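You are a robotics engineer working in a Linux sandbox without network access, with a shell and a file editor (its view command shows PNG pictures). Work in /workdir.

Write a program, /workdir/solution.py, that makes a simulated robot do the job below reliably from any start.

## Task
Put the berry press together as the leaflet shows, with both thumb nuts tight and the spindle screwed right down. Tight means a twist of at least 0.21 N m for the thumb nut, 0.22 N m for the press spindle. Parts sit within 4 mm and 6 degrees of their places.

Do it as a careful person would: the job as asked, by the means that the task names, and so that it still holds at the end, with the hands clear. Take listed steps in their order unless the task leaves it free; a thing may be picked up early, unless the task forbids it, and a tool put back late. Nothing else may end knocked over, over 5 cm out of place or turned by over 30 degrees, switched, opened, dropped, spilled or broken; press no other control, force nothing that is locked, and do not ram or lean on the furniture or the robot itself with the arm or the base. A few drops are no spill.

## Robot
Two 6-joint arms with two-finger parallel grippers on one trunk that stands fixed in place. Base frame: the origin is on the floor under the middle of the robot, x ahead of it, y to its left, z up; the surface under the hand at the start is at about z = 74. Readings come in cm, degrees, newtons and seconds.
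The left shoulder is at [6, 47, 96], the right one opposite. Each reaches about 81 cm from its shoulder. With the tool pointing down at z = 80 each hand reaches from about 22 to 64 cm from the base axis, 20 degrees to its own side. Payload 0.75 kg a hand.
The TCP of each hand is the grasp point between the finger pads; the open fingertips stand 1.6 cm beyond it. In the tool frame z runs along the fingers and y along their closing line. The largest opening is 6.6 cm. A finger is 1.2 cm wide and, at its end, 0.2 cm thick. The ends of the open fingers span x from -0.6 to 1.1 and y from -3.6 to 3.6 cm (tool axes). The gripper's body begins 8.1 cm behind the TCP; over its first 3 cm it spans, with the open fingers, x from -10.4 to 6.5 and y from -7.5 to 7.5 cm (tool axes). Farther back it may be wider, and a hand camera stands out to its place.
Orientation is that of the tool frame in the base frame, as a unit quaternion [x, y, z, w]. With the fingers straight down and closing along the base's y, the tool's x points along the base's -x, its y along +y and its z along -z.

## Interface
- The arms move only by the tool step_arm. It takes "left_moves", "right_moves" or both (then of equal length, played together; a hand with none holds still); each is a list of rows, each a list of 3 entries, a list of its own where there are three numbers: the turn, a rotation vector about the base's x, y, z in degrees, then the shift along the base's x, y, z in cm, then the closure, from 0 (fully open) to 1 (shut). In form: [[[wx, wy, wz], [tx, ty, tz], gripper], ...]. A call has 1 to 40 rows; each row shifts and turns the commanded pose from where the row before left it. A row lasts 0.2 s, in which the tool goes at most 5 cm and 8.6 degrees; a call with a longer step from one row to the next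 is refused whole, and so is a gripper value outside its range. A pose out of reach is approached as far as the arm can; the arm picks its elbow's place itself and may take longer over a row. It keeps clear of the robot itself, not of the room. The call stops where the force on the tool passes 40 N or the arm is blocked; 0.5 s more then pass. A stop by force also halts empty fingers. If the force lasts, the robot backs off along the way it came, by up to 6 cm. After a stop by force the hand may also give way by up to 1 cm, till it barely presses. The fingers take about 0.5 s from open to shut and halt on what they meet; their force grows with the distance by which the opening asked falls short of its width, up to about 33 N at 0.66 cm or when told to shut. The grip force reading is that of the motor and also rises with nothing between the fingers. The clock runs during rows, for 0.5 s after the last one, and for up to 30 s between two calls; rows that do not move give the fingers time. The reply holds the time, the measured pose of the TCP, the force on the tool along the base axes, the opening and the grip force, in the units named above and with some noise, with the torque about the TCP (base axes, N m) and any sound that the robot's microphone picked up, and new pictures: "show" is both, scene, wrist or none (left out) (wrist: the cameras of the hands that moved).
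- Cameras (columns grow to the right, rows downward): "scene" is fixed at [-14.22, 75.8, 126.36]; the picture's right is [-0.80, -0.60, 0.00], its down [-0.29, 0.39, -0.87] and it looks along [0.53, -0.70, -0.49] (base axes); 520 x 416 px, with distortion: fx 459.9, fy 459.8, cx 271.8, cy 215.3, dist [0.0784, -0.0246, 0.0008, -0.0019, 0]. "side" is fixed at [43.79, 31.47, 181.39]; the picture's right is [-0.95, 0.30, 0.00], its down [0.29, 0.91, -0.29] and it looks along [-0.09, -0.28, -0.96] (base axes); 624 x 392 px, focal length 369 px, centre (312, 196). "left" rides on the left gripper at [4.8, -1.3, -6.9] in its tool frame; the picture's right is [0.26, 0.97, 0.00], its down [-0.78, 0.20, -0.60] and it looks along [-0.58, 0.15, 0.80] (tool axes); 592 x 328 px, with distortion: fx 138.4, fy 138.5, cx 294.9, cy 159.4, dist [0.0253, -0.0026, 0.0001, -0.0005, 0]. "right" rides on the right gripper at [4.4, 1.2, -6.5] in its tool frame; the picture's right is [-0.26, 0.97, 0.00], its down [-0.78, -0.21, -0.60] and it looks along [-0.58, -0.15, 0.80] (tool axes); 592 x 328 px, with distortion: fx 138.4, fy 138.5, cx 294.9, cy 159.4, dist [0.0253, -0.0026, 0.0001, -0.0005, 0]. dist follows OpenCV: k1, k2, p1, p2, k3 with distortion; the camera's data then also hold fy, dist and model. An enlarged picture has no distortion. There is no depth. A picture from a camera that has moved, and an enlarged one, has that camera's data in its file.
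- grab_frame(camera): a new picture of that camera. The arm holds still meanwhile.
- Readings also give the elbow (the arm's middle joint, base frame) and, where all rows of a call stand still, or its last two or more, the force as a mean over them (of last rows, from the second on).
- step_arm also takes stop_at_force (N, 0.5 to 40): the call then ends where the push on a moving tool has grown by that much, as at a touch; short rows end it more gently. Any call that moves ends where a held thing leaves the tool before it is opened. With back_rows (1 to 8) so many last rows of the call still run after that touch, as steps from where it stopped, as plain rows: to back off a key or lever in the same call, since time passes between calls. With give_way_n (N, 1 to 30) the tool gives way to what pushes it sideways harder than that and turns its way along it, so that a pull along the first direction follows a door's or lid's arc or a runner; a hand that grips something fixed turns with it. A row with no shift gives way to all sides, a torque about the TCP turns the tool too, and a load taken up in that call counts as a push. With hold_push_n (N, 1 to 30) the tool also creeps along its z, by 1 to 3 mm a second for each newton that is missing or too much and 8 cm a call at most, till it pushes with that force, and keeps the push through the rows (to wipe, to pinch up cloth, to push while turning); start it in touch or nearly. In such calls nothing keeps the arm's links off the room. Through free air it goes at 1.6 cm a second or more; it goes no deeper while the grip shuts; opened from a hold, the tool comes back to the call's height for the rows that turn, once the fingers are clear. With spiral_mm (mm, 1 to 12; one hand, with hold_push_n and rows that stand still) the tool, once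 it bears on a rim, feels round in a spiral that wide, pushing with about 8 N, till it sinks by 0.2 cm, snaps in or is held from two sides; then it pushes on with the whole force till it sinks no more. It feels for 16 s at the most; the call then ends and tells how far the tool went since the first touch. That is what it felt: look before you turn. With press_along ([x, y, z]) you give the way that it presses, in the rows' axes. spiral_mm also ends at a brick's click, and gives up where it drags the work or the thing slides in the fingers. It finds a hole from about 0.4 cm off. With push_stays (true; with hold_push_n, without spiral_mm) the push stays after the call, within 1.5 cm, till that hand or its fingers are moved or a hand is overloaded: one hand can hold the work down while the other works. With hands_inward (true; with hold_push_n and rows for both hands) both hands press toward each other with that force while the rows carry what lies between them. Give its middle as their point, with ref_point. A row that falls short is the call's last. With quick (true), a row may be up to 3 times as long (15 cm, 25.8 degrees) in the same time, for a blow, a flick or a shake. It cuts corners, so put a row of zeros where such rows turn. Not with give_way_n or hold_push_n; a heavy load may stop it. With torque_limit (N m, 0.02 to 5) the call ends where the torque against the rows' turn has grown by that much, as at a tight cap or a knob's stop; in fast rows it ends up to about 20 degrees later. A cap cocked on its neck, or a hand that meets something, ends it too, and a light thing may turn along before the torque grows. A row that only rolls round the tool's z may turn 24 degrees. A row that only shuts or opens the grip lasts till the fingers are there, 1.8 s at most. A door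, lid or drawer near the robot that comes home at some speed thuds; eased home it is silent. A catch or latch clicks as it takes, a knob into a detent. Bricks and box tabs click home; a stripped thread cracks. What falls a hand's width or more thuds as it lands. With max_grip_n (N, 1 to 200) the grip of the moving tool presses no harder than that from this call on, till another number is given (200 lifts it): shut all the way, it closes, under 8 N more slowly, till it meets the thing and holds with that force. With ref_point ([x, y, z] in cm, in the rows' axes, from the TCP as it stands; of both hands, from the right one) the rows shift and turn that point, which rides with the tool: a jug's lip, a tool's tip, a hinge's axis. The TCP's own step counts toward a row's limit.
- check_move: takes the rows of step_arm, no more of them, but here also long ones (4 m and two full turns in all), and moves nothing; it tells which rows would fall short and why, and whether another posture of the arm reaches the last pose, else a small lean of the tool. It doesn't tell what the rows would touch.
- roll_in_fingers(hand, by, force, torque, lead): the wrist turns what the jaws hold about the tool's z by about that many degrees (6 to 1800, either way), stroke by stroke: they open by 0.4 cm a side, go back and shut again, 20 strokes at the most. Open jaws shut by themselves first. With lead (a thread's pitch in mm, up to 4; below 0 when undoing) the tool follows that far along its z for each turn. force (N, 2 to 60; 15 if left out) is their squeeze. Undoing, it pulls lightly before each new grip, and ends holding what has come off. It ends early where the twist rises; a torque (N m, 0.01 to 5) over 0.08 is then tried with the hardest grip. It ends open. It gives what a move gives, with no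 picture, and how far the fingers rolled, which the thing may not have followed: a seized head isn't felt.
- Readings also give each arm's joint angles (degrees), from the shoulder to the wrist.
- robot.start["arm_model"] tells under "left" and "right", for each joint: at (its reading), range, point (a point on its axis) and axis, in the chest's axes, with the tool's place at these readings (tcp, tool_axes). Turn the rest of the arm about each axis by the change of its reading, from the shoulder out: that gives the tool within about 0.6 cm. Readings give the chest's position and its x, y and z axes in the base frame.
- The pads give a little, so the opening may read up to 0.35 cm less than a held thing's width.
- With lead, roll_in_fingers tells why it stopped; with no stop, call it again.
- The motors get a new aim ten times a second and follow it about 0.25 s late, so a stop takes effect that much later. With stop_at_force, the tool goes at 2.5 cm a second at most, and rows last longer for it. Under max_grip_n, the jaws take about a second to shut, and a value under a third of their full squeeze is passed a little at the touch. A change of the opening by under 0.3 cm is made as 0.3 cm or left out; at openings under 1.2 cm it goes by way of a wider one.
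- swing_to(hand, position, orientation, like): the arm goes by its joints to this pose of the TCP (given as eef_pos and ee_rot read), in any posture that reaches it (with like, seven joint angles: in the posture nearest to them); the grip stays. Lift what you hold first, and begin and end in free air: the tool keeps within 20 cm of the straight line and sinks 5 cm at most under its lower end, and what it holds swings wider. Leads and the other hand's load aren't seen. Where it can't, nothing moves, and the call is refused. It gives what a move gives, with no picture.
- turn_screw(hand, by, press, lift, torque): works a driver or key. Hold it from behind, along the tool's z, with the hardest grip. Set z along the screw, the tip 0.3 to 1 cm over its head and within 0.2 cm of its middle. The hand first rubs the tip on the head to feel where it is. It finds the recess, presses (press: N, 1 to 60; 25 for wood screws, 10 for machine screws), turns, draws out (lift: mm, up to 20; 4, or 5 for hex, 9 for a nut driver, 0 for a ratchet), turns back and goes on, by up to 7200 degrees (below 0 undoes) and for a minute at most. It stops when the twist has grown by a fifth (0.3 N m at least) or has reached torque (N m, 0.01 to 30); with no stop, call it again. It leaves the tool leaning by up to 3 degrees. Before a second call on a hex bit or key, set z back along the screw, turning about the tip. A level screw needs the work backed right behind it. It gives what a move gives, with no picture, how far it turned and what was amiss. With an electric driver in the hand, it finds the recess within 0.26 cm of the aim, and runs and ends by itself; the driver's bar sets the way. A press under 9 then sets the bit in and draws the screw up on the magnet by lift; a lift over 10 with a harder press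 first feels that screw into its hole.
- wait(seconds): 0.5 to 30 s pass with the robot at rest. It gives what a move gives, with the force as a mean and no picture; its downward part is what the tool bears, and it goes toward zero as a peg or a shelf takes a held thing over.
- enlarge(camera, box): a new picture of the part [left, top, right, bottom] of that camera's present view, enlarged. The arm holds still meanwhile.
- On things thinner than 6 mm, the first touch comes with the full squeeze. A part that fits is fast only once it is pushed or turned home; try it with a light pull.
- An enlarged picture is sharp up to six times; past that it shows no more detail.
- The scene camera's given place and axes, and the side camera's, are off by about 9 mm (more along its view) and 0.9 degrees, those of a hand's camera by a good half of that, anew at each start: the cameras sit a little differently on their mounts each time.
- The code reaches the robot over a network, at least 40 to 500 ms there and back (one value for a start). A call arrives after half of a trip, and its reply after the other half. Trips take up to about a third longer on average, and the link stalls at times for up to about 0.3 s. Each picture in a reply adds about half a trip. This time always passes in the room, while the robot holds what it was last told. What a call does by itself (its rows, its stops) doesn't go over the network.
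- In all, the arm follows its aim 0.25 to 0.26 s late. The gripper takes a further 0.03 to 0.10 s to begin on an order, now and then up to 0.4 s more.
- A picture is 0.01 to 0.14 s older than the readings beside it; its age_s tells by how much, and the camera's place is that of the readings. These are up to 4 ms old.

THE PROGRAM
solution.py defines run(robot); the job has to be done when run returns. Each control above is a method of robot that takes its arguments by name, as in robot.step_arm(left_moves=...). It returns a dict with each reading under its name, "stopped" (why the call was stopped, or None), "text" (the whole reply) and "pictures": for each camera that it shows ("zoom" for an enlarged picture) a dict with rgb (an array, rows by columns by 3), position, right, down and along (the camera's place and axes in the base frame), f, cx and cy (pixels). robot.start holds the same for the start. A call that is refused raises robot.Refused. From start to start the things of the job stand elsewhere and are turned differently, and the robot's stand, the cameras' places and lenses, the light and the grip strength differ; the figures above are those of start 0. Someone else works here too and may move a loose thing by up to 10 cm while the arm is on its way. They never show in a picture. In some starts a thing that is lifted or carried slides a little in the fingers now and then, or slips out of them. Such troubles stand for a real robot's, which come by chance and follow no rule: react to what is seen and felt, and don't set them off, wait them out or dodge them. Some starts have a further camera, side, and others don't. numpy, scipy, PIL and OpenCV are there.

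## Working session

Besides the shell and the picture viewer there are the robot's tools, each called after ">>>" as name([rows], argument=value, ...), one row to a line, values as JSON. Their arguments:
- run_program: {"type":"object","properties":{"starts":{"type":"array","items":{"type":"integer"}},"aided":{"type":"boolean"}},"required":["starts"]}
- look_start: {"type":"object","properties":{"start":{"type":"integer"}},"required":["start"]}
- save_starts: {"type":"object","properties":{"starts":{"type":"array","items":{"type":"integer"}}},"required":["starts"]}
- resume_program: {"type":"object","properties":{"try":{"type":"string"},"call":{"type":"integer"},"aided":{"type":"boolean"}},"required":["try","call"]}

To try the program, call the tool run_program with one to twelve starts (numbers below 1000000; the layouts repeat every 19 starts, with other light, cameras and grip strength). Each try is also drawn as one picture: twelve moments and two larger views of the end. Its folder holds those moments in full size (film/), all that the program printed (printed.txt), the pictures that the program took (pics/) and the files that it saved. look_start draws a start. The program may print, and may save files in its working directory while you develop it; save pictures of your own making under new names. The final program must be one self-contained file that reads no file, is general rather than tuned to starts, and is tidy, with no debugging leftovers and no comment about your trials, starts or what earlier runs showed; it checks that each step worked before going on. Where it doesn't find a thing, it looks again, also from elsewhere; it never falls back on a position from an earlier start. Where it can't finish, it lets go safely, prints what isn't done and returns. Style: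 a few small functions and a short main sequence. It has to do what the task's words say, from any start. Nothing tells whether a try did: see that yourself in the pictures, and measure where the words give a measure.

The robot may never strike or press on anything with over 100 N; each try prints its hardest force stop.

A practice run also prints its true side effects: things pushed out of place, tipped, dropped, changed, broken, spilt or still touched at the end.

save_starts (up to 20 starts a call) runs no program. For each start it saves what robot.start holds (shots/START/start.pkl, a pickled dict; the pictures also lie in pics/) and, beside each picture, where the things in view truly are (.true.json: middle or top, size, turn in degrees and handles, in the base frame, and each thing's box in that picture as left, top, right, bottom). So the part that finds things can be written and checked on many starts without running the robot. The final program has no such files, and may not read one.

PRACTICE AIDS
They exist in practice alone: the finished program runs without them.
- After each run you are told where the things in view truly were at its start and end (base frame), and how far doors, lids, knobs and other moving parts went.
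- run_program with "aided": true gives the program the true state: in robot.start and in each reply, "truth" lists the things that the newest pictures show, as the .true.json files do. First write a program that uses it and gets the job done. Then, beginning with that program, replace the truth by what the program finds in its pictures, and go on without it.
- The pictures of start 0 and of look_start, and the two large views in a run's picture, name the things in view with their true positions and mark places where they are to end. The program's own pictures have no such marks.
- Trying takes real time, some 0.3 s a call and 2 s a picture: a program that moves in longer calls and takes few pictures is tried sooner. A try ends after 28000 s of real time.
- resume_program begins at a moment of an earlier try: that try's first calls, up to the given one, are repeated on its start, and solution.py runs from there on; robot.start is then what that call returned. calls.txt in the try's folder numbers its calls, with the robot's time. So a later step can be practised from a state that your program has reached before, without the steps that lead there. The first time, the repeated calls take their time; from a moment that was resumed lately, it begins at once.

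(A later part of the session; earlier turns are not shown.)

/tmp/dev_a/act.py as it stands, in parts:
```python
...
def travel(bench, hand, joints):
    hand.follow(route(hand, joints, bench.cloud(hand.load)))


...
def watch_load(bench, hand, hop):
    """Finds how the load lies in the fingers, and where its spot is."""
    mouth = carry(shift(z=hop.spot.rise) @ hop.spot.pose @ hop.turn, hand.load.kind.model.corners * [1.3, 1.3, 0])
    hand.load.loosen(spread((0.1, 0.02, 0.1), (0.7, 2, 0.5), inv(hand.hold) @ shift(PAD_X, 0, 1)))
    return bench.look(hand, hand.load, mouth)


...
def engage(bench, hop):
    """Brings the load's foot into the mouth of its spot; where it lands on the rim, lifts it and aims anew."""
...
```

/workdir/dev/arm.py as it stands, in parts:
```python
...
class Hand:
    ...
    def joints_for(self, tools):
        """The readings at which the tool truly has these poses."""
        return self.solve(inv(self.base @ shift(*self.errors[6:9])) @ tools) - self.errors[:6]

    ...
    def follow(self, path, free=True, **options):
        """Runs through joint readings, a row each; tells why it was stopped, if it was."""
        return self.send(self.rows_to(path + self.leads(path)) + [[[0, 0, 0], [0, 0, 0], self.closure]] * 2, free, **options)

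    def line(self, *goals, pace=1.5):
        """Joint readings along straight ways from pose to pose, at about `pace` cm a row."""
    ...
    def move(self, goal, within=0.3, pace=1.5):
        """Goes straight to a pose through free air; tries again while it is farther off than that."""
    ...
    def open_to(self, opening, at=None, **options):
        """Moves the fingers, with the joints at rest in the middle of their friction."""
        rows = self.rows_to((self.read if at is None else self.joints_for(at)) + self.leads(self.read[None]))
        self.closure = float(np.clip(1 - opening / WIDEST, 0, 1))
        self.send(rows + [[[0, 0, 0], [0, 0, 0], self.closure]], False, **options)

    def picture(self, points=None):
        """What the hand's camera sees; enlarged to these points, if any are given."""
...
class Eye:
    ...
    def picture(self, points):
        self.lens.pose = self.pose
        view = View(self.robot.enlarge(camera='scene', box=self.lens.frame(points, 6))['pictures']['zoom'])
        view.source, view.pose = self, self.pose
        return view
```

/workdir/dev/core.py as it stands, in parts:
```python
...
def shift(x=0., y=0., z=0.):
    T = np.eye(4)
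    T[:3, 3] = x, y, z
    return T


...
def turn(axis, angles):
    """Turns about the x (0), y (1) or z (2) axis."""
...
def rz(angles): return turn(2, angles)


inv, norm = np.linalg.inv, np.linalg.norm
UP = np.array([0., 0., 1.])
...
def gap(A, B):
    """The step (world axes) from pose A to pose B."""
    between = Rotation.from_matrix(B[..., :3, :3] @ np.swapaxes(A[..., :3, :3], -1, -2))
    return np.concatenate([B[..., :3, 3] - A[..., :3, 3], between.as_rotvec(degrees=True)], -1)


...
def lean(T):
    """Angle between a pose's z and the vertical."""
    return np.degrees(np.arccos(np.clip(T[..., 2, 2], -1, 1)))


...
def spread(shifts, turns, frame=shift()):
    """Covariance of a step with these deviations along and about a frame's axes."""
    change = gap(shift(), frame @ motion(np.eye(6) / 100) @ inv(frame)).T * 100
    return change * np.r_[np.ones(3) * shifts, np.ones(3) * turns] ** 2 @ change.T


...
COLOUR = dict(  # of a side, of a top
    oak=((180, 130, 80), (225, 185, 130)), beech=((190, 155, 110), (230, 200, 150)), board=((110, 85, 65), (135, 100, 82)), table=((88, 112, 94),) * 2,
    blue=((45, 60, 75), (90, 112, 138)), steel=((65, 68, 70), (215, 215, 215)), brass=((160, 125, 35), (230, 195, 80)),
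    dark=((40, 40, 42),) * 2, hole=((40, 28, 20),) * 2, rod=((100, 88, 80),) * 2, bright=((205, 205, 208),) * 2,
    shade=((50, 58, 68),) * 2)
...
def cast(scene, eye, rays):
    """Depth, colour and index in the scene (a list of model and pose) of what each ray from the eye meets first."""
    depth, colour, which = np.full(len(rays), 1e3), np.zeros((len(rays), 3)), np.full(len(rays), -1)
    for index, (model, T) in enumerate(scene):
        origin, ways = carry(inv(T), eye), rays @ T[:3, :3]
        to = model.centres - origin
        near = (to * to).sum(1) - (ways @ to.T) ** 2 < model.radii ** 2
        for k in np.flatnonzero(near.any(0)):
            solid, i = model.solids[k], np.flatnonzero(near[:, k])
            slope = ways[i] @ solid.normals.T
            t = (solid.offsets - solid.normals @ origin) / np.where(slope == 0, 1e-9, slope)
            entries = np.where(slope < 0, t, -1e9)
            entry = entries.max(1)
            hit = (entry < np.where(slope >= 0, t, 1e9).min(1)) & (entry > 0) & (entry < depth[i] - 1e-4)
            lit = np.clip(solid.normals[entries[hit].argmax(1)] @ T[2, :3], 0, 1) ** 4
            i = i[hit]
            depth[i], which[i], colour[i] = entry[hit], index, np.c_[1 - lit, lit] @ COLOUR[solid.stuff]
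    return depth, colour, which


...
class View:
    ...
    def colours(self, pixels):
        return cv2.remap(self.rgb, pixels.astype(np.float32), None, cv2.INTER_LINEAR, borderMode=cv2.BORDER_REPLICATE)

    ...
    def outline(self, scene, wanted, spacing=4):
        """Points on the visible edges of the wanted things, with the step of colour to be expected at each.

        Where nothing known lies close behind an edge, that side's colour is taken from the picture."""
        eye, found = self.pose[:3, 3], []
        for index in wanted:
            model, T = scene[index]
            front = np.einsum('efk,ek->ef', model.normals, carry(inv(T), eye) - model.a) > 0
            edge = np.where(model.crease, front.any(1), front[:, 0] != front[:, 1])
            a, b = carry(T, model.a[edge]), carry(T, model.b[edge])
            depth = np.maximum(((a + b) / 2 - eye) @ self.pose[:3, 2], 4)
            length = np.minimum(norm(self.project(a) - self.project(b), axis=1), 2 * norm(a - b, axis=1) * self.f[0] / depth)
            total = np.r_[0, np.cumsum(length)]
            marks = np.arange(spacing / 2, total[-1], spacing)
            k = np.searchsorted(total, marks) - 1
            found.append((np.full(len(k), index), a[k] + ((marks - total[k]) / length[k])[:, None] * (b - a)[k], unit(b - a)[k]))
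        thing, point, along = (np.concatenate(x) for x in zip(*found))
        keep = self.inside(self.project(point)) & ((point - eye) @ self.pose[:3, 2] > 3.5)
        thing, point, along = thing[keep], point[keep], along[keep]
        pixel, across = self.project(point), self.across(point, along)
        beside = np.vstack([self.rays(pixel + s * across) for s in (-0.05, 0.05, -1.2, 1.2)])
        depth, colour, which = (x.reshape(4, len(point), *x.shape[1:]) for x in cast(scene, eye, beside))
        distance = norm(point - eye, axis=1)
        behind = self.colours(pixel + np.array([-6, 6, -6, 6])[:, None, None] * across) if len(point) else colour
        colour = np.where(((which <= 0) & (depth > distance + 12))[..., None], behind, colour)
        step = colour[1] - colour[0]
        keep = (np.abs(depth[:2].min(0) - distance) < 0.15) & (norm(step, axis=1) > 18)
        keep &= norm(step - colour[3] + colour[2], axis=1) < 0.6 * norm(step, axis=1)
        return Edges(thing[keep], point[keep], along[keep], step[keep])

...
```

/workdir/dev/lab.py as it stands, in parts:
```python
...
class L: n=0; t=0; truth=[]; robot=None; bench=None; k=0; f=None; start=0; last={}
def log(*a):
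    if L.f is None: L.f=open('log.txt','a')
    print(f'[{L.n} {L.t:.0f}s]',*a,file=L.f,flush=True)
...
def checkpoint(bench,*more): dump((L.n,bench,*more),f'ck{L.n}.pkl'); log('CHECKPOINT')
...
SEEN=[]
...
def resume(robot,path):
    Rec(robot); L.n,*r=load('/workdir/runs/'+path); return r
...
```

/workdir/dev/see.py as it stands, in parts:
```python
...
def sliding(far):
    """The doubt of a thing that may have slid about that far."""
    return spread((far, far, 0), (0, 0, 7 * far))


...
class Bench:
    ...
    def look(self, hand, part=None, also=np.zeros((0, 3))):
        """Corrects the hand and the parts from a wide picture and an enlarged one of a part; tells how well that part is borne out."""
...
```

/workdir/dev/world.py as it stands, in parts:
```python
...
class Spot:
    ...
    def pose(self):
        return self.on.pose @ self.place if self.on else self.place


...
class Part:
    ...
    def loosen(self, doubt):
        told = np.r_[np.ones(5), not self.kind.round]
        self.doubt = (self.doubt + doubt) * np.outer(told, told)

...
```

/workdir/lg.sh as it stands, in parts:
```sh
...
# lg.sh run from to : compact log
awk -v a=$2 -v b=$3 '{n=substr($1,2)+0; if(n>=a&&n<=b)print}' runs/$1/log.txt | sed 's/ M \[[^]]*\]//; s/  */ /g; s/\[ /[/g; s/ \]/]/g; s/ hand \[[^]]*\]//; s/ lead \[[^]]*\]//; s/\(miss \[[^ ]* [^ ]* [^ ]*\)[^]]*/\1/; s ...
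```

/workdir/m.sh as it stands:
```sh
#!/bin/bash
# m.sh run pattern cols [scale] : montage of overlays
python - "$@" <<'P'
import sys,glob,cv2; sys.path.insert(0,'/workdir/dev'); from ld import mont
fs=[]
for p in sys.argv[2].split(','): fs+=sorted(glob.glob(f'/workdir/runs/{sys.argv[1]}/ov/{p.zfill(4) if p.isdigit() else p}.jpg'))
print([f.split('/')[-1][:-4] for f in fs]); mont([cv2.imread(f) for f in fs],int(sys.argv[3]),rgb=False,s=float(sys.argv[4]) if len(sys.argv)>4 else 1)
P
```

View /tmp/a.png

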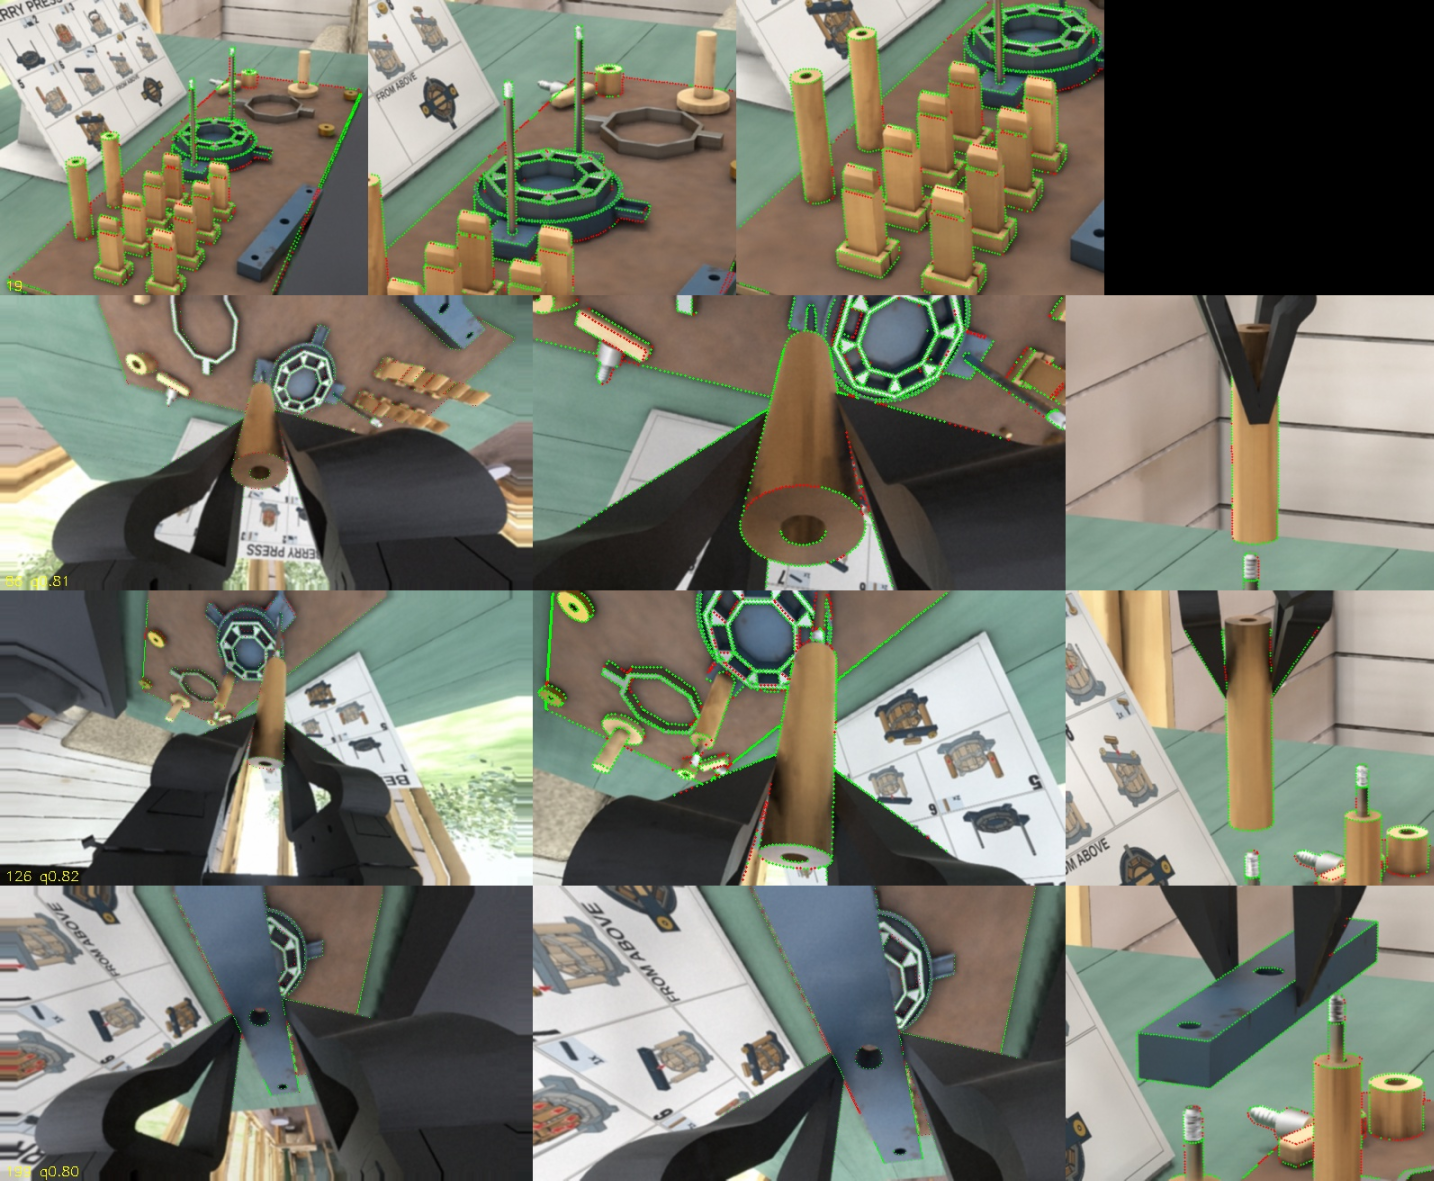

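```bash
cd /workdir
cat > dev/e5.py <<'E'
def swing(hand,centre,angle,drop,pace=5,**o):
    n=int(np.ceil(abs(angle)/pace)); s=np.arange(1,n+1)/n
    P=np.array([shift(*centre)@shift(z=-drop*k)@rz(angle*k)@shift(*-centre)@hand.pose for k in s])
    return hand.follow(hand.joints_for(P),free=False,**o)
def shot(bench,pts,tag):
    v=bench.eye.picture(pts); os.makedirs('ov',exist_ok=True); cv2.imwrite(f'ov/{L.n:04d}e.jpg',cv2.putText(np.clip(v.rgb,0,255).astype(np.uint8),tag,(5,20),0,.6,(255,0,0),2)[...,::-1]); SEEN.clear()
@guarded
def run(robot):
    bench,hop=resume(robot,'019_start15/ck232.pkl'); hand=hop.hand; part=hand.load
    engage(bench,hop); checkpoint(bench,hop)
    c=hop.spot.pose[:3,3]
    for k in range(4):
        swing(hand,c,-40,0.05); watch_load(bench,hand,hop)
    checkpoint(bench,hop)
    hand.open_to(3.6); hand.load=None; part.loosen(spread(.1,2)); bench.look(hand,part)
E
./build.sh core.py world.py arm.py plan.py see.py act.py lab.py e5.py && python solution.py
```

```text
(no output)
```

>>> resume_program(try="019_start15", call=232, aided=true)

```text
start 15: the program ran to its end; ended at 441 s after 33 calls; force stops 0; side effects: none; picture: runs/020_start15/film.png
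truly, at the start (base frame, cm): oak stave middle [32.5, 9.0, 79.3], turned -90.0 degrees; oak stave middle [32.5, 14.5, 79.3], turned -90.0 degrees; oak stave middle [32.5, 20.0, 79.3], turned -90.0 degrees; oak stave middle [32.5, 25.5, 79.3], turned -90.0 degrees; oak stave middle [39.5, 9.0, 79.3], turned -90.0 degrees; oak stave middle [39.5, 14.5, 79.3], turned -90.0 degrees; oak stave middle [39.5, 20.0, 79.3], turned -90.0 degrees; oak stave middle [39.5, 25.5, 79.3], turned -90.0 degrees; basket hoop middle [35.5, -28.5, 76.0], turned -90.0 degrees; press ram middle [36.1, -45.2, 79.9], turned -173.0 degrees; press beam middle [23.9, 22.3, 76.2], turned 113.0 degrees; hollow post middle [47.5, 12.0, 80.7], turned -90.0 degrees; hollow post middle [47.5, 20.0, 80.7], turned -90.0 degrees; thumb nut middle [21.7, -28.6, 76.0], turned -172.0 degrees; thumb nut middle [23.3, -42.5, 76.0], turned -112.0 degrees; press spindle middle [51.5, -41.6, 76.3], turned -145.0 degrees
truly, at the end (base frame, cm): oak stave middle [32.5, 9.0, 79.3], turned -90.0 degrees; oak stave middle [32.5, 14.5, 79.3], turned -90.0 degrees; oak stave middle [32.5, 20.0, 79.3], turned -90.0 degrees; oak stave middle [32.5, 25.5, 79.3], turned -90.0 degrees; oak stave middle [39.5, 9.0, 79.3], turned -90.0 degrees; oak stave middle [39.5, 14.5, 79.3], turned -90.0 degrees; oak stave middle [39.5, 20.0, 79.3], turned -90.0 degrees; oak stave middle [39.5, 25.5, 79.3], turned -90.0 degrees; basket hoop middle [35.5, -28.5, 76.0], turned -90.0 degrees; press ram middle [36.1, -45.2, 79.9], turned -173.0 degrees; press beam middle [40.0, -7.9, 89.2], turned 90.0 degrees; hollow post middle [40.0, -16.5, 82.7], turned -172.0 degrees; hollow post middle [39.9, 0.7, 82.7], turned -174.0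 degrees; thumb nut middle [27.2, -16.7, 76.0], turned 146.0 degrees; thumb nut middle [23.3, -42.5, 76.0], turned -112.0 degrees; press spindle middle [51.4, -41.7, 76.3], turned -146.0 degrees
```

```bash
cd /workdir; cat > lm.sh <<'E'
#!/bin/bash
# lm.sh run from to : log with torques
awk -v a=$2 -v b=$3 '{n=substr($1,2)+0; if(n>=a&&n<=b)print}' runs/$1/log.txt | sed 's/  */ /g; s/\[ /[/g; s/ \]/]/g; s/ hand \[[^]]*\]//; s/ lead \[[^]]*\]//; s/ [0-9]*s\]/]/; s/\([^0-9]\)0\./\1./g; s/follow/f/; s/ \[[^]]*\] at / at /' | cut -c1-220
E
chmod +x lm.sh; ./lm.sh 020_start15 0 400; ./m.sh 020_start15 '024*,026*' 1 .8
```

```text
[233] f 15 miss [.33 .18 -.78 -.41 -.07 -.06] F [-5.8 -4.9 -.7] M [-.19 .15 .07] foot [.34 -8.51 20.62]
[236] look r b.69 q.43 nut at [.48 -8.55 21.37] lean .2 true-est [-.08 .05 -.07] tilt 2 yaw 147.0 base [.04 -.05 -.08]
[237] f 3 miss [-.06 -.04 -.05 -.05 .08 -.17] F [11.9 9.6 -.3] M [-.19 .22 -.01] foot [-.03 -8.69 17.56]
[240] look r b.71 q.46 nut at [-.05 -8.64 18.37] lean .6 true-est [-.05 .04 -.07] tilt 1 yaw 147.0 base [.04 -.03 -.15]
[241] f 5 miss [-.14 -.04 .43 .23 .11 -.1] F [4.3 2.6 12.2] M [-.19 .27 -.02] foot [-.13 -8.66 16.38]
[242] f 2 miss [-. -. .6 -. -.12 -.01] F [5.7 4. 13.3] M [-.16 .28 -.02] foot [-.12 -8.66 16.38]
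[245] look r b.65 q.51 nut at [-.25 -8.62 17.23] lean 6.3 true-est [-.05 .02 -.13] tilt 6 yaw 157.0 base [.02 -.02 .04]
[245] CHECKPOINT
[246] f 8 miss [-.08 .01 .17 -.76 -.11 .2] F [9.7 7.8 -.9] M [-.12 .06 .06] foot [-.21 -8.52 16.55]
[249] look r b.77 q.63 nut at [-.26 -8.48 17.32] lean 7.3 true-est [-.04 .08 -.12] tilt 7 yaw 118.0 base [.03 -.02 -.]
[250] f 8 miss [-.18 .01 .11 -1.59 .26 .29] F [9.5 7. -.8] M [-.1 .26 .08] foot [-.3 -8.47 16.57]
[253] look r b.78 q.71 nut at [-.3 -8.38 17.32] lean 8.8 true-est [. .08 -.12] tilt 8 yaw 78.0 base [.03 -.02 .01]
[254] f 8 miss [-.16 .04 .13 -2.39 .83 .15] F [8.2 7.1 -1.4] M [-.05 .13 .] foot [-.35 -8.35 16.59]
[257] look r b.72 q.80 nut at [-.27 -8.32 17.41] lean 11.1 true-est [-.03 .02 -.11] tilt 10 yaw 38.0 base [.02 -.04 .06]
[258] f 8 miss [-.37 -.46 .24 -1.68 1.62 27.43] F [.5 -.3 -3.3] M [-.02 -.06 .01] foot [-.68 -8.63 16.8]
[261] look r b.69 q.73 nut at [-.56 -8.57 17.62] lean 14.2 true-est [-.04 .07 -.12] tilt 12 yaw 25.0 base [.01 -.04 .02]
[261] CHECKPOINT
[262] SOUND heard: thud
[262] open 3.60 -> 3.61 F.1 [-.38 -.61 .84 -.39 1.38 26.88]
[265] look r b.81 q.10 nut at [-1.18 -9.03 18.33] lean 16.3 true-est [-11.62 .33 -17.53] tilt 180 yaw 146.0 base [.02 -.04 .06]
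['0240', '0245', '0249', '0261', '0265']
```

View /tmp/a.png

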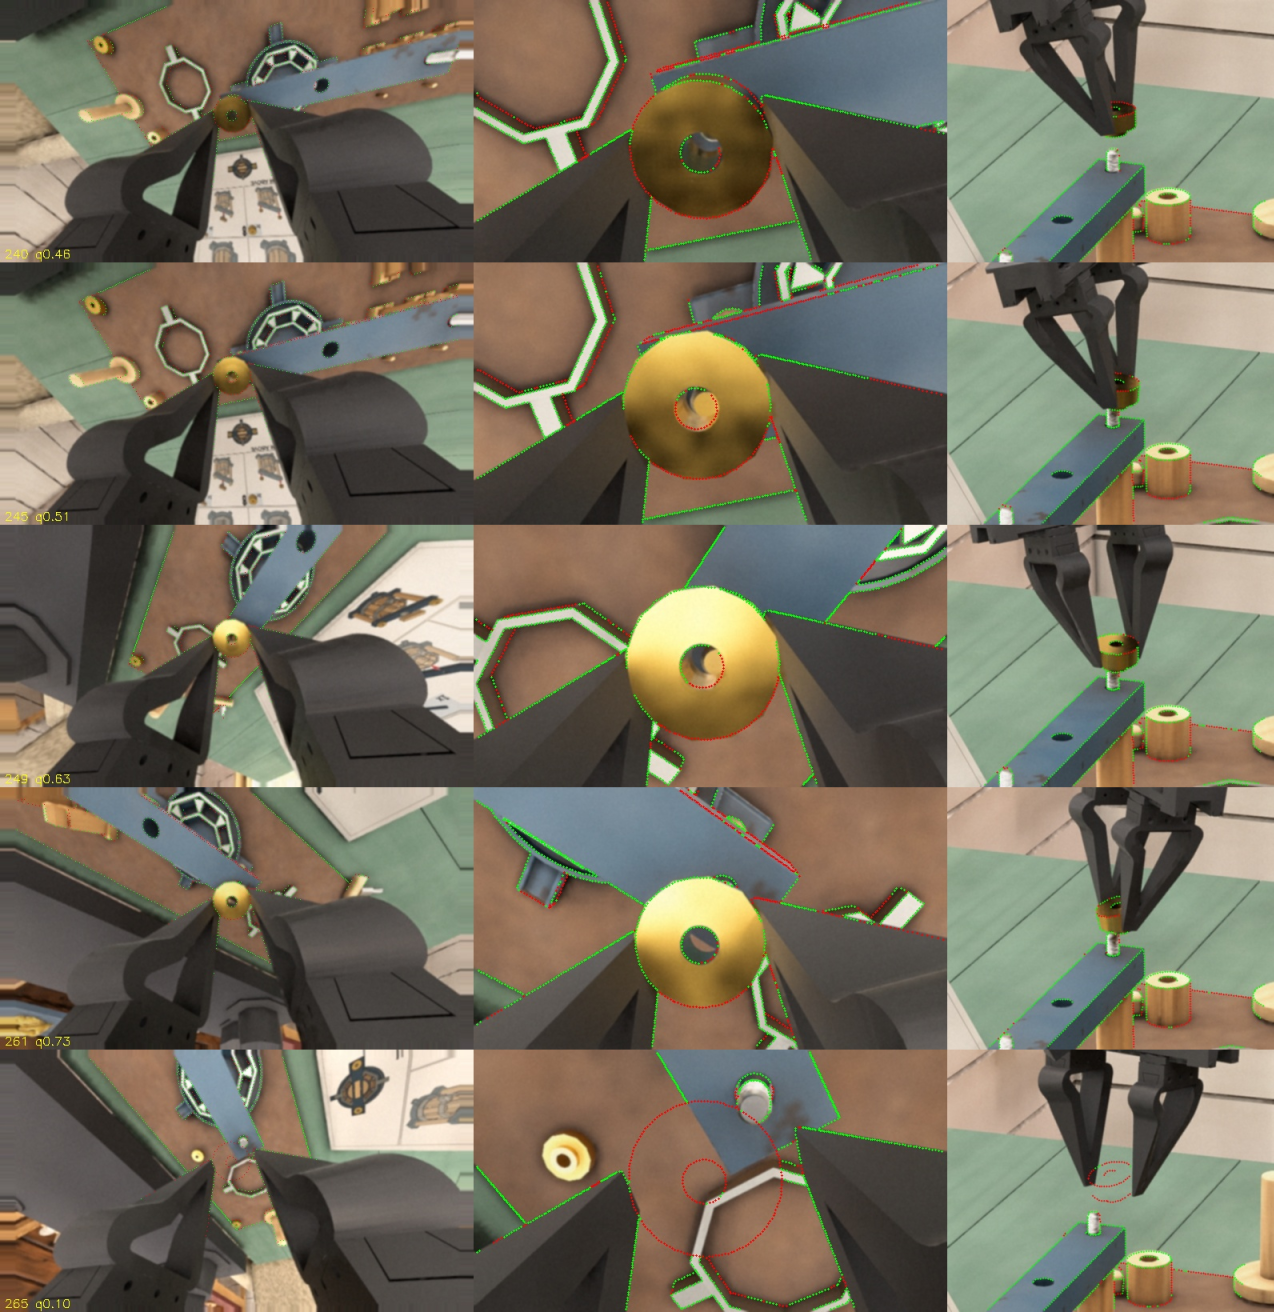

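```bash
cd /workdir; cat > dev/sub.py <<'E'
def sub(f,a,b):
    s=open('/workdir/dev/'+f).read(); assert s.count(a)==1,(f,a,s.count(a)); open('/workdir/dev/'+f,'w').write(s.replace(a,b))
E
cd dev; python - <<'E'
from sub import sub
sub('core.py','''    """Depth, colour and index in the scene (a list of model and pose) of what each ray from the eye meets first."""
    depth, colour, which = np.full(len(rays), 1e3), np.zeros((len(rays), 3)), np.full(len(rays), -1)
''','''    """Depth, colour, index in the scene (a list of model and pose) and gloss of what each ray from the eye meets first."""
    depth, colour, which, glossy = np.full(len(rays), 1e3), np.zeros((len(rays), 3)), np.full(len(rays), -1), np.zeros(len(rays), bool)
''')
sub('core.py','''            depth[i], which[i], colour[i] = entry[hit], index, np.c_[1 - lit, lit] @ COLOUR[solid.stuff]
    return depth, colour, which
''','''            depth[i], which[i], colour[i], glossy[i] = entry[hit], index, np.c_[1 - lit, lit] @ COLOUR[solid.stuff], solid.stuff == 'brass'
    return depth, colour, which, glossy
''')
sub('core.py','''        depth, colour, which = (x.reshape''','''        depth, colour, which, glossy = (x.reshape''')
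sub('core.py','''        behind = self.colours(pixel + np.array([-6, 6, -6, 6])[:, None, None] * across) if len(point) else colour
        colour = np.where(((which <= 0) & (depth > distance + 12))[..., None], behind, colour)
''','''        aside = np.array([[-1], [1], [-1], [1]]) * np.where(glossy, 1 + 0.15 * self.f[0] / distance, 6)
        seen = self.colours(pixel + aside[..., None] * across) if len(point) else colour
        colour[glossy] *= np.clip(seen[glossy, :1] / colour[glossy, :1], 0.3, 1.3)
        colour = np.where(((which <= 0) & (depth > distance + 12))[..., None], seen, colour)
''')
sub('core.py','''Where nothing known lies close behind an edge, that side's colour is taken from the picture."""''','''The picture supplies the brightness of what is glossy, and the colour of what lies far behind an edge."""''')
E
cd ..; cat > dev/lab2.py <<'E'
def swing(hand,centre,angle,drop,pace=5,**o):
    n=int(np.ceil(abs(angle)/pace)); s=np.arange(1,n+1)/n
    P=np.array([shift(*centre)@shift(z=-drop*k)@rz(angle*k)@shift(*-centre)@hand.pose for k in s])
    return hand.follow(hand.joints_for(P),free=False,**o)
def shot(bench,pts,tag):
    v=bench.eye.picture(pts); os.makedirs('ov',exist_ok=True); cv2.imwrite(f'ov/{L.n:04d}e.jpg',cv2.putText(np.clip(v.rgb,0,255).astype(np.uint8),tag,(5,20),0,.6,(255,0,0),2)[...,::-1]); SEEN.clear()
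E
cat > dev/e5.py <<'E'
@guarded
def run(robot):
    bench,hop=resume(robot,'019_start15/ck232.pkl'); hand=hop.hand; part=hand.load; spot=hop.spot
    def tool(height, aside=(0, 0)):
        return shift(*aside, spot.rise + height) @ spot.pose @ hop.turn @ inv(hand.hold)
    def off(): return part.pose[:3,3]-spot.pose[:3,3]-spot.rise*UP
    travel(bench, hand, hand.joints_for(tool(3))); watch_load(bench, hand, hop)
    hand.move(tool(1)); watch_load(bench, hand, hop)
    for k in range(12):
        for j in range(5):
            hand.follow(hand.line(tool(.4),pace=.3))
            if norm(off()[:2])<.06 and off()[2]>.1: break
        a=off()
        hand.follow(hand.line(tool(-.3),pace=.25),free=False)
        b=off(); F=hand.force
        watch_load(bench,hand,hop)
        log('LAND',j,a,b,off(),f'{lean(part.pose):.1f}',F); checkpoint(bench,hop)
        hand.follow(hand.line(shift(z=.8)@hand.pose,pace=.3),free=False)
E
./build.sh core.py world.py arm.py plan.py see.py act.py lab.py lab2.py e5.py && python solution.py
```

```text
(no output)
```

>>> resume_program(try="019_start15", call=232)

```text
start 15: the program ran to its end; ended at 525 s after 92 calls; force stops 0; side effects: press nut1 is still touched; picture: runs/021_start15/film.png
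truly, at the start (base frame, cm): oak stave middle [32.5, 9.0, 79.3], turned -90.0 degrees; oak stave middle [32.5, 14.5, 79.3], turned -90.0 degrees; oak stave middle [32.5, 20.0, 79.3], turned -90.0 degrees; oak stave middle [32.5, 25.5, 79.3], turned -90.0 degrees; oak stave middle [39.5, 9.0, 79.3], turned -90.0 degrees; oak stave middle [39.5, 14.5, 79.3], turned -90.0 degrees; oak stave middle [39.5, 20.0, 79.3], turned -90.0 degrees; oak stave middle [39.5, 25.5, 79.3], turned -90.0 degrees; basket hoop middle [35.5, -28.5, 76.0], turned -90.0 degrees; press ram middle [36.1, -45.2, 79.9], turned -173.0 degrees; press beam middle [23.9, 22.3, 76.2], turned 113.0 degrees; hollow post middle [47.5, 12.0, 80.7], turned -90.0 degrees; hollow post middle [47.5, 20.0, 80.7], turned -90.0 degrees; thumb nut middle [21.7, -28.6, 76.0], turned -172.0 degrees; thumb nut middle [23.3, -42.5, 76.0], turned -112.0 degrees; press spindle middle [51.5, -41.6, 76.3], turned -145.0 degrees
truly, at the end (base frame, cm): oak stave middle [32.5, 9.0, 79.3], turned -90.0 degrees; oak stave middle [32.5, 14.5, 79.3], turned -90.0 degrees; oak stave middle [32.5, 20.0, 79.3], turned -90.0 degrees; oak stave middle [32.5, 25.5, 79.3], turned -90.0 degrees; oak stave middle [39.5, 9.0, 79.3], turned -90.0 degrees; oak stave middle [39.5, 14.5, 79.3], turned -90.0 degrees; oak stave middle [39.5, 20.0, 79.3], turned -90.0 degrees; oak stave middle [39.5, 25.5, 79.3], turned -90.0 degrees; basket hoop middle [35.5, -28.5, 76.0], turned -90.0 degrees; press ram middle [36.1, -45.2, 79.9], turned -173.0 degrees; press beam middle [39.8, -8.1, 89.2], turned 89.0 degrees; hollow post middle [39.6, -16.7, 82.7], turned -174.0 degrees; hollow post middle [40.0, 0.5, 82.7], turned -176.0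 degrees; thumb nut middle [39.8, -16.7, 92.6], turned 158.0 degrees; thumb nut middle [23.3, -42.5, 76.0], turned -112.0 degrees; press spindle middle [51.4, -41.7, 76.3], turned -146.0 degrees
```

```bash
cd /workdir; ./lm.sh 021_start15 0 400 | grep -E 'LAND|look' | sed 's/ base.*//'
```

```text
[236] look r b.69 q.71 nut at [.34 -8.56 19.33] lean 1.2
[240] look r b.72 q.71 nut at [-.05 -8.6 18.11] lean .5
[247] look r b.71 q.65 nut at [.03 -8.68 16.92] lean 1.0
[247] LAND 2 [.02 -. .47] [.02 -.05 -.2] [.02 -.05 -.28] 1.0 [2.94 2.25 3.21]
[255] look r b.72 q.74 nut at [-.04 -8.77 17.29] lean 5.2
[255] LAND 2 [.03 -.03 .42] [-.04 -.1 .01] [.01 -.17 .09] 5.2 [4.89 3.26 13.45]
[261] look r b.70 q.69 nut at [-.07 -8.77 17.28] lean 1.0
[261] LAND 0 [-.01 -.05 .35] [-.06 -.12 .12] [-.08 -.15 .08] 1.0 [4.2 3. 11.6]
[267] look r b.70 q.68 nut at [-.11 -8.76 17.29] lean .1
[267] LAND 0 [-.04 -.04 .35] [-.13 -.11 .1] [-.14 -.13 .09] .1 [8.38 4.88 14.45]
[274] look r b.70 q.66 nut at [-.03 -8.75 17.2] lean .8
[274] LAND 1 [-.02 -.05 .36] [-.09 -.11 .11] [-.04 -.12 .] .8 [6.09 3.34 14.51]
[280] look r b.70 q.73 nut at [-.01 -8.69 16.88] lean 1.3
[280] LAND 0 [.02 -.05 .24] [-.01 -.05 -.28] [-.03 -.08 -.32] 1.3 [3.44 2.1 3.95]
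[288] look r b.70 q.75 nut at [-.01 -8.65 16.7] lean .6
[288] LAND 2 [-.01 -.02 .34] [-.01 -.03 -.43] [-.02 -.03 -.5] .6 [.51 -.03 2.57]
[295] look r b.71 q.84 nut at [-.04 -8.65 16.69] lean .6
[295] LAND 1 [.03 -.03 .25] [.01 -.07 -.44] [-.02 -.03 -.52] .6 [3.72 2.82 3.27]
[301] look r b.70 q.79 nut at [-.05 -8.66 16.69] lean .4
[301] LAND 0 [.02 .04 .25] [-.01 -.05 -.44] [-.02 -.03 -.51] .4 [1.69 1.13 3.01]
[309] look r b.72 q.87 nut at [-.1 -8.66 16.69] lean .6
[309] LAND 2 [.05 -.01 .33] [-.04 -.03 -.42] [-.03 -.02 -.51] .6 [2.09 1.47 2.88]
[315] look r b.70 q.85 nut at [-.12 -8.68 16.72] lean .3
[315] LAND 0 [.02 -.04 .26] [-.06 -.06 -.41] [-.04 -.02 -.48] .3 [1.81 1.13 3.18]
[323] look r b.69 q.90 nut at [-.23 -8.68 16.62] lean .8
[323] LAND 2 [-.04 -.01 .32] [-.14 -.01 -.54] [-.06 . -.58] .8 [-1.53 -.52 1.19]
```

```bash
cd /workdir; cat > dev/e5.py <<'E'
@guarded
def run(robot):
    bench,hop=resume(robot,'021_start15/ck323.pkl'); hand=hop.hand; part=hand.load; spot=hop.spot
    def tool(height, aside=(0, 0)):
        return shift(*aside, spot.rise + height) @ spot.pose @ hop.turn @ inv(hand.hold)
    def off(): return part.pose[:3,3]-spot.pose[:3,3]-spot.rise*UP
    hand.follow(hand.line(tool(-1.),pace=.25),free=False)
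    watch_load(bench,hand,hop); log('OFF',off())
    hand.open_to(3.7); hand.load=None; part.loosen(spread(.1,2)); bench.base.loosen(sliding(.1)); bench.look(hand,part); log('OFF',off()); checkpoint(bench,hop)
    for k in range(6):
        c=spot.pose[:3,3]; G=shift(*c[:2],part.pose[2,3])@inv(shift(*hand.pose[:3,3]*0))
        if k==0: rel=inv(shift(*part.pose[:3,3]))@hand.pose; rel=hop.turn@inv(hand.hold)
        hand.move(G@rz(0)@rel,.1) if k==0 else hand.follow(hand.joints_for(np.array([G@rz(a)@rel for a in np.arange(-84,1,6)])))
        if k: hand.move(G@rel,.1)
        hand.open_to(0,G@rel)
        hand.follow(hand.joints_for(np.array([G@shift(z=a/900)@rz(a)@rel for a in -np.arange(6,91,6)])),free=False)
        hand.open_to(3.7); part.loosen(spread(.1,2)); bench.base.loosen(sliding(.1)); bench.look(hand,part); log('OFF',off())
    checkpoint(bench,hop,rel)
E
./build.sh core.py world.py arm.py plan.py see.py act.py lab.py lab2.py e5.py && python solution.py
```

```text
(no output)
```

>>> resume_program(try="021_start15", call=323, aided=true)

```text
start 15: the program ran to its end; ended at 629 s after 61 calls; force stops 0; side effects: none; picture: runs/022_start15/film.png
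truly, at the start (base frame, cm): oak stave middle [32.5, 9.0, 79.3], turned -90.0 degrees; oak stave middle [32.5, 14.5, 79.3], turned -90.0 degrees; oak stave middle [32.5, 20.0, 79.3], turned -90.0 degrees; oak stave middle [32.5, 25.5, 79.3], turned -90.0 degrees; oak stave middle [39.5, 9.0, 79.3], turned -90.0 degrees; oak stave middle [39.5, 14.5, 79.3], turned -90.0 degrees; oak stave middle [39.5, 20.0, 79.3], turned -90.0 degrees; oak stave middle [39.5, 25.5, 79.3], turned -90.0 degrees; basket hoop middle [35.5, -28.5, 76.0], turned -90.0 degrees; press ram middle [36.1, -45.2, 79.9], turned -173.0 degrees; press beam middle [23.9, 22.3, 76.2], turned 113.0 degrees; hollow post middle [47.5, 12.0, 80.7], turned -90.0 degrees; hollow post middle [47.5, 20.0, 80.7], turned -90.0 degrees; thumb nut middle [21.7, -28.6, 76.0], turned -172.0 degrees; thumb nut middle [23.3, -42.5, 76.0], turned -112.0 degrees; press spindle middle [51.5, -41.6, 76.3], turned -145.0 degrees
truly, at the end (base frame, cm): oak stave middle [32.5, 9.0, 79.3], turned -90.0 degrees; oak stave middle [32.5, 14.5, 79.3], turned -90.0 degrees; oak stave middle [32.5, 20.0, 79.3], turned -90.0 degrees; oak stave middle [32.5, 25.5, 79.3], turned -90.0 degrees; oak stave middle [39.5, 9.0, 79.3], turned -90.0 degrees; oak stave middle [39.5, 14.5, 79.3], turned -90.0 degrees; oak stave middle [39.5, 20.0, 79.3], turned -90.0 degrees; oak stave middle [39.5, 25.5, 79.3], turned -90.0 degrees; basket hoop middle [35.5, -28.5, 76.0], turned -90.0 degrees; press ram middle [36.1, -45.2, 79.9], turned -173.0 degrees; press beam middle [39.9, -8.1, 89.2], turned 89.0 degrees; hollow post middle [39.7, -16.7, 82.7], turned -174.0 degrees; hollow post middle [40.0, 0.5, 82.7], turned -175.0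 degrees; thumb nut middle [39.7, -16.8, 91.5], turned -23.0 degrees; thumb nut middle [23.3, -42.5, 76.0], turned -112.0 degrees; press spindle middle [51.4, -41.7, 76.3], turned -146.0 degrees
```

```bash
cd /workdir; ./lm.sh 022_start15 0 500 | sed 's/\(miss \[[^ ]* [^ ]* [^ ]*\) [^ ]* [^ ]*/\1/'
```

```text
[324] f 2 miss [-.02 .03 .44 -.6] F [12.4 9.6 3.2] M [-.78 .21 .05] foot [-.19 -8.66 15.84]
[327] look r b.71 q.89 nut at [-.22 -8.68 16.64] lean .4 true-est [.02 -.02 -.14] tilt 0 yaw 157.0 base [-.04 -.11 -.96]
[327] OFF [-.03 .02 -.56]
[328] open 3.70 -> 3.72 F.1 [.01 -.02 .02 -.02 .03 .]
[331] look r b.73 q.89 nut at [-.21 -8.71 16.63] lean .3 true-est [.01 .01 -.13] tilt 0 yaw 157.0 base [-.03 -.14 -1.02]
[331] OFF [-.02 .02 -.57]
[331] CHECKPOINT
[332] f 1 miss [.03 -.05 -.02 .18] F [-9. -6.6 -1.3] M [.05 -.04 .03]
[333] open .00 -> 2.62 F33.1 [-.03 .09 -.03 .11 . -.02]
[334] f 15 miss [-.01 . -. -.77] F [13. 9.1 -.4] M [-.05 .79 .01]
[335] open 3.70 -> 3.72 F.0 [-.12 -.23 . -1.44 .01 -.11]
[338] look r b.75 q.85 nut at [-.22 -8.76 16.58] lean .2 true-est [.02 .06 -.08] tilt 0 yaw 67.0 base [-.03 -.16 -1.11]
[338] OFF [-.03 -. -.62]
[339] f 15 miss [. -.03 -.07 -.16] F [-9.5 -6.8 -1.6] M [.15 -.18 -.08]
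[340] f 1 miss [-.17 -.04 -.12 .11] F [11. 7.9 -.6] M [-.09 .26 .03]
[341] f 1 miss [.02 .05 .09 .33] F [3.8 3. -3.6] M [-.1 .08 .03]
[342] open .00 -> 2.62 F32.6 [.01 -.01 .02 . -. .]
[343] f 15 miss [. .03 .17 -.08] F [11.2 7.4 -1.2] M [.02 .5 .02]
[344] open 3.70 -> 3.72 F.1 [-.23 -.19 -.17 -1.62 -.02 .03]
[347] look r b.75 q.86 nut at [-.22 -8.79 16.54] lean .3 true-est [.02 .09 -.04] tilt 0 yaw -23.0 base [-.03 -.17 -1.12]
[347] OFF [-.03 -.03 -.66]
[348] f 15 miss [-.04 .01 -.12 -.06] F [-9.5 -7. -1.] M [.14 -.22 -.07]
[349] f 1 miss [-.04 .01 .13 .61] F [-6.3 -4.1 -1.9] M [.02 .12 .02]
[350] open .00 -> 2.62 F32.9 [.03 .04 -. -.03 -.1 -.12]
[351] f 15 miss [. .03 .19 -.82] F [11.9 8.2 -.2] M [-.06 .75 .03]
[352] open 3.70 -> 3.72 F.1 [-.18 -.16 .1 -1.49 .17 .36]
[355] look r b.74 q.86 nut at [-.22 -8.8 16.5] lean .3 true-est [-.08 .1 -.1] tilt 0 yaw -113.0 base [-.03 -.18 -1.15]
[355] OFF [-.02 -.03 -.7]
[356] f 15 miss [.01 .07 -.12 .25] F [-9.7 -6.8 -1.4] M [.19 -.2 -.07]
[357] f 1 miss [-.14 -.02 -.13 .25] F [10.8 8.5 -1.2] M [-.06 -.14 -.05]
[358] f 1 miss [.04 .07 -.01 .03] F [6. 4.6 -2.8] M [-.15 .18 .07]
[359] open .00 -> 2.62 F33.1 [.02 -.05 .02 -.11 . .03]
[360] f 15 miss [-.01 -.01 .05 -.71] F [13. 10.1 -3.2] M [-.04 .75 .01]
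[361] open 3.70 -> 3.72 F.0 [-.22 -.23 .03 -1.42 .3 .13]
[364] look r b.75 q.85 nut at [-.23 -8.81 16.47] lean .2 true-est [-.07 .11 -.07] tilt 0 yaw 156.0 base [-.03 -.19 -1.26]
[364] OFF [-.01 -.02 -.73]
[365] f 15 miss [-.02 -.06 -.03 -.38] F [-9.2 -6.9 -1.] M [.17 -.16 -.09]
[366] f 1 miss [-.05 -.08 -.07 .33] F [-9.2 -7.4 -1.1] M [.16 -.17 -.07]
[367] f 1 miss [.02 .05 .24 .38] F [-5. -3.7 -2.] M [.03 .06 -.02]
[368] f 1 miss [-.07 .03 .17 .39] F [9.4 6.9 .4] M [-.05 .12 .]
[369] open .00 -> 2.63 F33.1 [-.01 .04 . .11 -. -.02]
[370] f 15 miss [-.01 .14 .26 -.82] F [12.2 8.5 -.8] M [-.06 .49 .01]
[371] open 3.70 -> 3.72 F.1 [-.24 -.23 -.08 -1.83 .19 .33]
[374] look r b.75 q.85 nut at [-.25 -8.83 16.44] lean .3 true-est [-.05 .03 -.04] tilt 0 yaw 67.0 base [-.04 -.21 -1.33]
[374] OFF [-.02 -.03 -.76]
[375] f 15 miss [-.07 .03 -.04 .19] F [-9.3 -7. -1.4] M [.23 -.18 -.07]
[376] f 1 miss [-.17 .05 -.13 .29] F [-9.8 -6.6 -1.2] M [.09 -.28 -.01]
[377] f 1 miss [.07 -.2 -.09 -.18] F [9. 6.9 -1.8] M [-.08 -.01 .]
[378] f 1 miss [.06 -.19 -.07 .02] F [8.6 5.9 -1.6] M [-.13 .02 .]
[379] open .00 -> 2.62 F33.5 [-.04 .23 .04 .12 -.35 .08]
[380] f 15 miss [. .02 . -.92] F [12.8 8.7 -2.9] M [-.08 .7 .03]
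[381] open 3.70 -> 3.71 F.0 [-.38 . -.09 -1.55 .09 .06]
[384] look r b.75 q.87 nut at [-.27 -8.81 16.41] lean .3 true-est [-.03 .01 -.11] tilt 0 yaw -23.0 base [-.05 -.2 -1.34]
[384] OFF [-.02 -.02 -.79]
[384] CHECKPOINT
```

```bash
cd /workdir
cat > dev/e5.py <<'E'
@guarded
def run(robot):
    bench,hop,rel=resume(robot,'022_start15/ck384.pkl'); hand=hop.hand; spot=hop.spot; part=min(bench.parts,key=lambda p:norm(p.middle-spot.pose[:3,3]))
    def off(): return part.pose[:3,3]-spot.pose[:3,3]-spot.rise*UP
    limits=[.3,.3,.5,.8,5,5]; at=-90
    for k in range(22):
        c=spot.pose[:3,3]; G=shift(*c[:2],part.pose[2,3])
        hand.follow(hand.joints_for(np.array([G@rz(a)@rel for a in np.linspace(at,30,16)[1:]])))
        hand.open_to(0,G@rz(30)@rel)
        fast=off()[2]>-1.33
        stop=hand.follow(hand.joints_for(np.array([G@shift(z=(a-30)/2400)@rz(a)@rel for a in np.linspace(30,-90,17 if fast else 39)[1:]])),free=False,torque_limit=limits[0])
        at=gap(G@rel,hand.pose)[5]
        if stop or limits[0]==5:
            for j in range(2): r=L.robot.wait(seconds=1); log('WAIT',at,r['right_ft_torque'],r['right_contact_force'])
        hand.open_to(3.7); part.pose=shift(z=(at-30)/2400)@part.pose
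        if k%3==2 or stop or not fast: part.loosen(spread(.1,2)); bench.base.loosen(sliding(.1)); bench.look(hand,part); log('OFF',off()); checkpoint(bench,hop,rel,at)
        if stop or limits[0]==5:
            limits.pop(0)
            if not limits: break
E
./build.sh core.py world.py arm.py plan.py see.py act.py lab.py lab2.py e5.py && python solution.py
```

```text
(no output)
```

>>> resume_program(try="022_start15", call=384, aided=true)

```text
start 15: the program ran to its end; ended at 973 s after 139 calls; force stops 0; side effects: none; picture: runs/023_start15/film.png
truly, at the start (base frame, cm): oak stave middle [32.5, 9.0, 79.3], turned -90.0 degrees; oak stave middle [32.5, 14.5, 79.3], turned -90.0 degrees; oak stave middle [32.5, 20.0, 79.3], turned -90.0 degrees; oak stave middle [32.5, 25.5, 79.3], turned -90.0 degrees; oak stave middle [39.5, 9.0, 79.3], turned -90.0 degrees; oak stave middle [39.5, 14.5, 79.3], turned -90.0 degrees; oak stave middle [39.5, 20.0, 79.3], turned -90.0 degrees; oak stave middle [39.5, 25.5, 79.3], turned -90.0 degrees; basket hoop middle [35.5, -28.5, 76.0], turned -90.0 degrees; press ram middle [36.1, -45.2, 79.9], turned -173.0 degrees; press beam middle [23.9, 22.3, 76.2], turned 113.0 degrees; hollow post middle [47.5, 12.0, 80.7], turned -90.0 degrees; hollow post middle [47.5, 20.0, 80.7], turned -90.0 degrees; thumb nut middle [21.7, -28.6, 76.0], turned -172.0 degrees; thumb nut middle [23.3, -42.5, 76.0], turned -112.0 degrees; press spindle middle [51.5, -41.6, 76.3], turned -145.0 degrees
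truly, at the end (base frame, cm): oak stave middle [32.4, 8.9, 79.3], turned -90.0 degrees; oak stave middle [32.4, 14.4, 79.3], turned -90.0 degrees; oak stave middle [32.4, 19.9, 79.3], turned -90.0 degrees; oak stave middle [32.5, 25.4, 79.3], turned -90.0 degrees; oak stave middle [39.4, 8.9, 79.3], turned -90.0 degrees; oak stave middle [39.4, 14.4, 79.3], turned -90.0 degrees; oak stave middle [39.4, 19.9, 79.3], turned -90.0 degrees; oak stave middle [39.5, 25.4, 79.3], turned -90.0 degrees; basket hoop middle [35.4, -28.6, 76.0], turned -90.0 degrees; press ram middle [36.0, -45.3, 79.9], turned -173.0 degrees; press beam middle [41.0, -10.6, 89.2], turned 79.0 degrees; hollow post middle [39.2, -19.1, 82.7], turned 176.0 degrees; hollow post middle [42.6, -2.2, 82.7], turned 175.0 degrees; thumb nut middle [39.2, -19.1, 91.0], turned -1.0 degrees; thumb nut middle [23.2, -42.5, 76.0], turned -112.0 degrees; press spindle middle [51.3, -41.7, 76.3], turned -146.0 degrees
```

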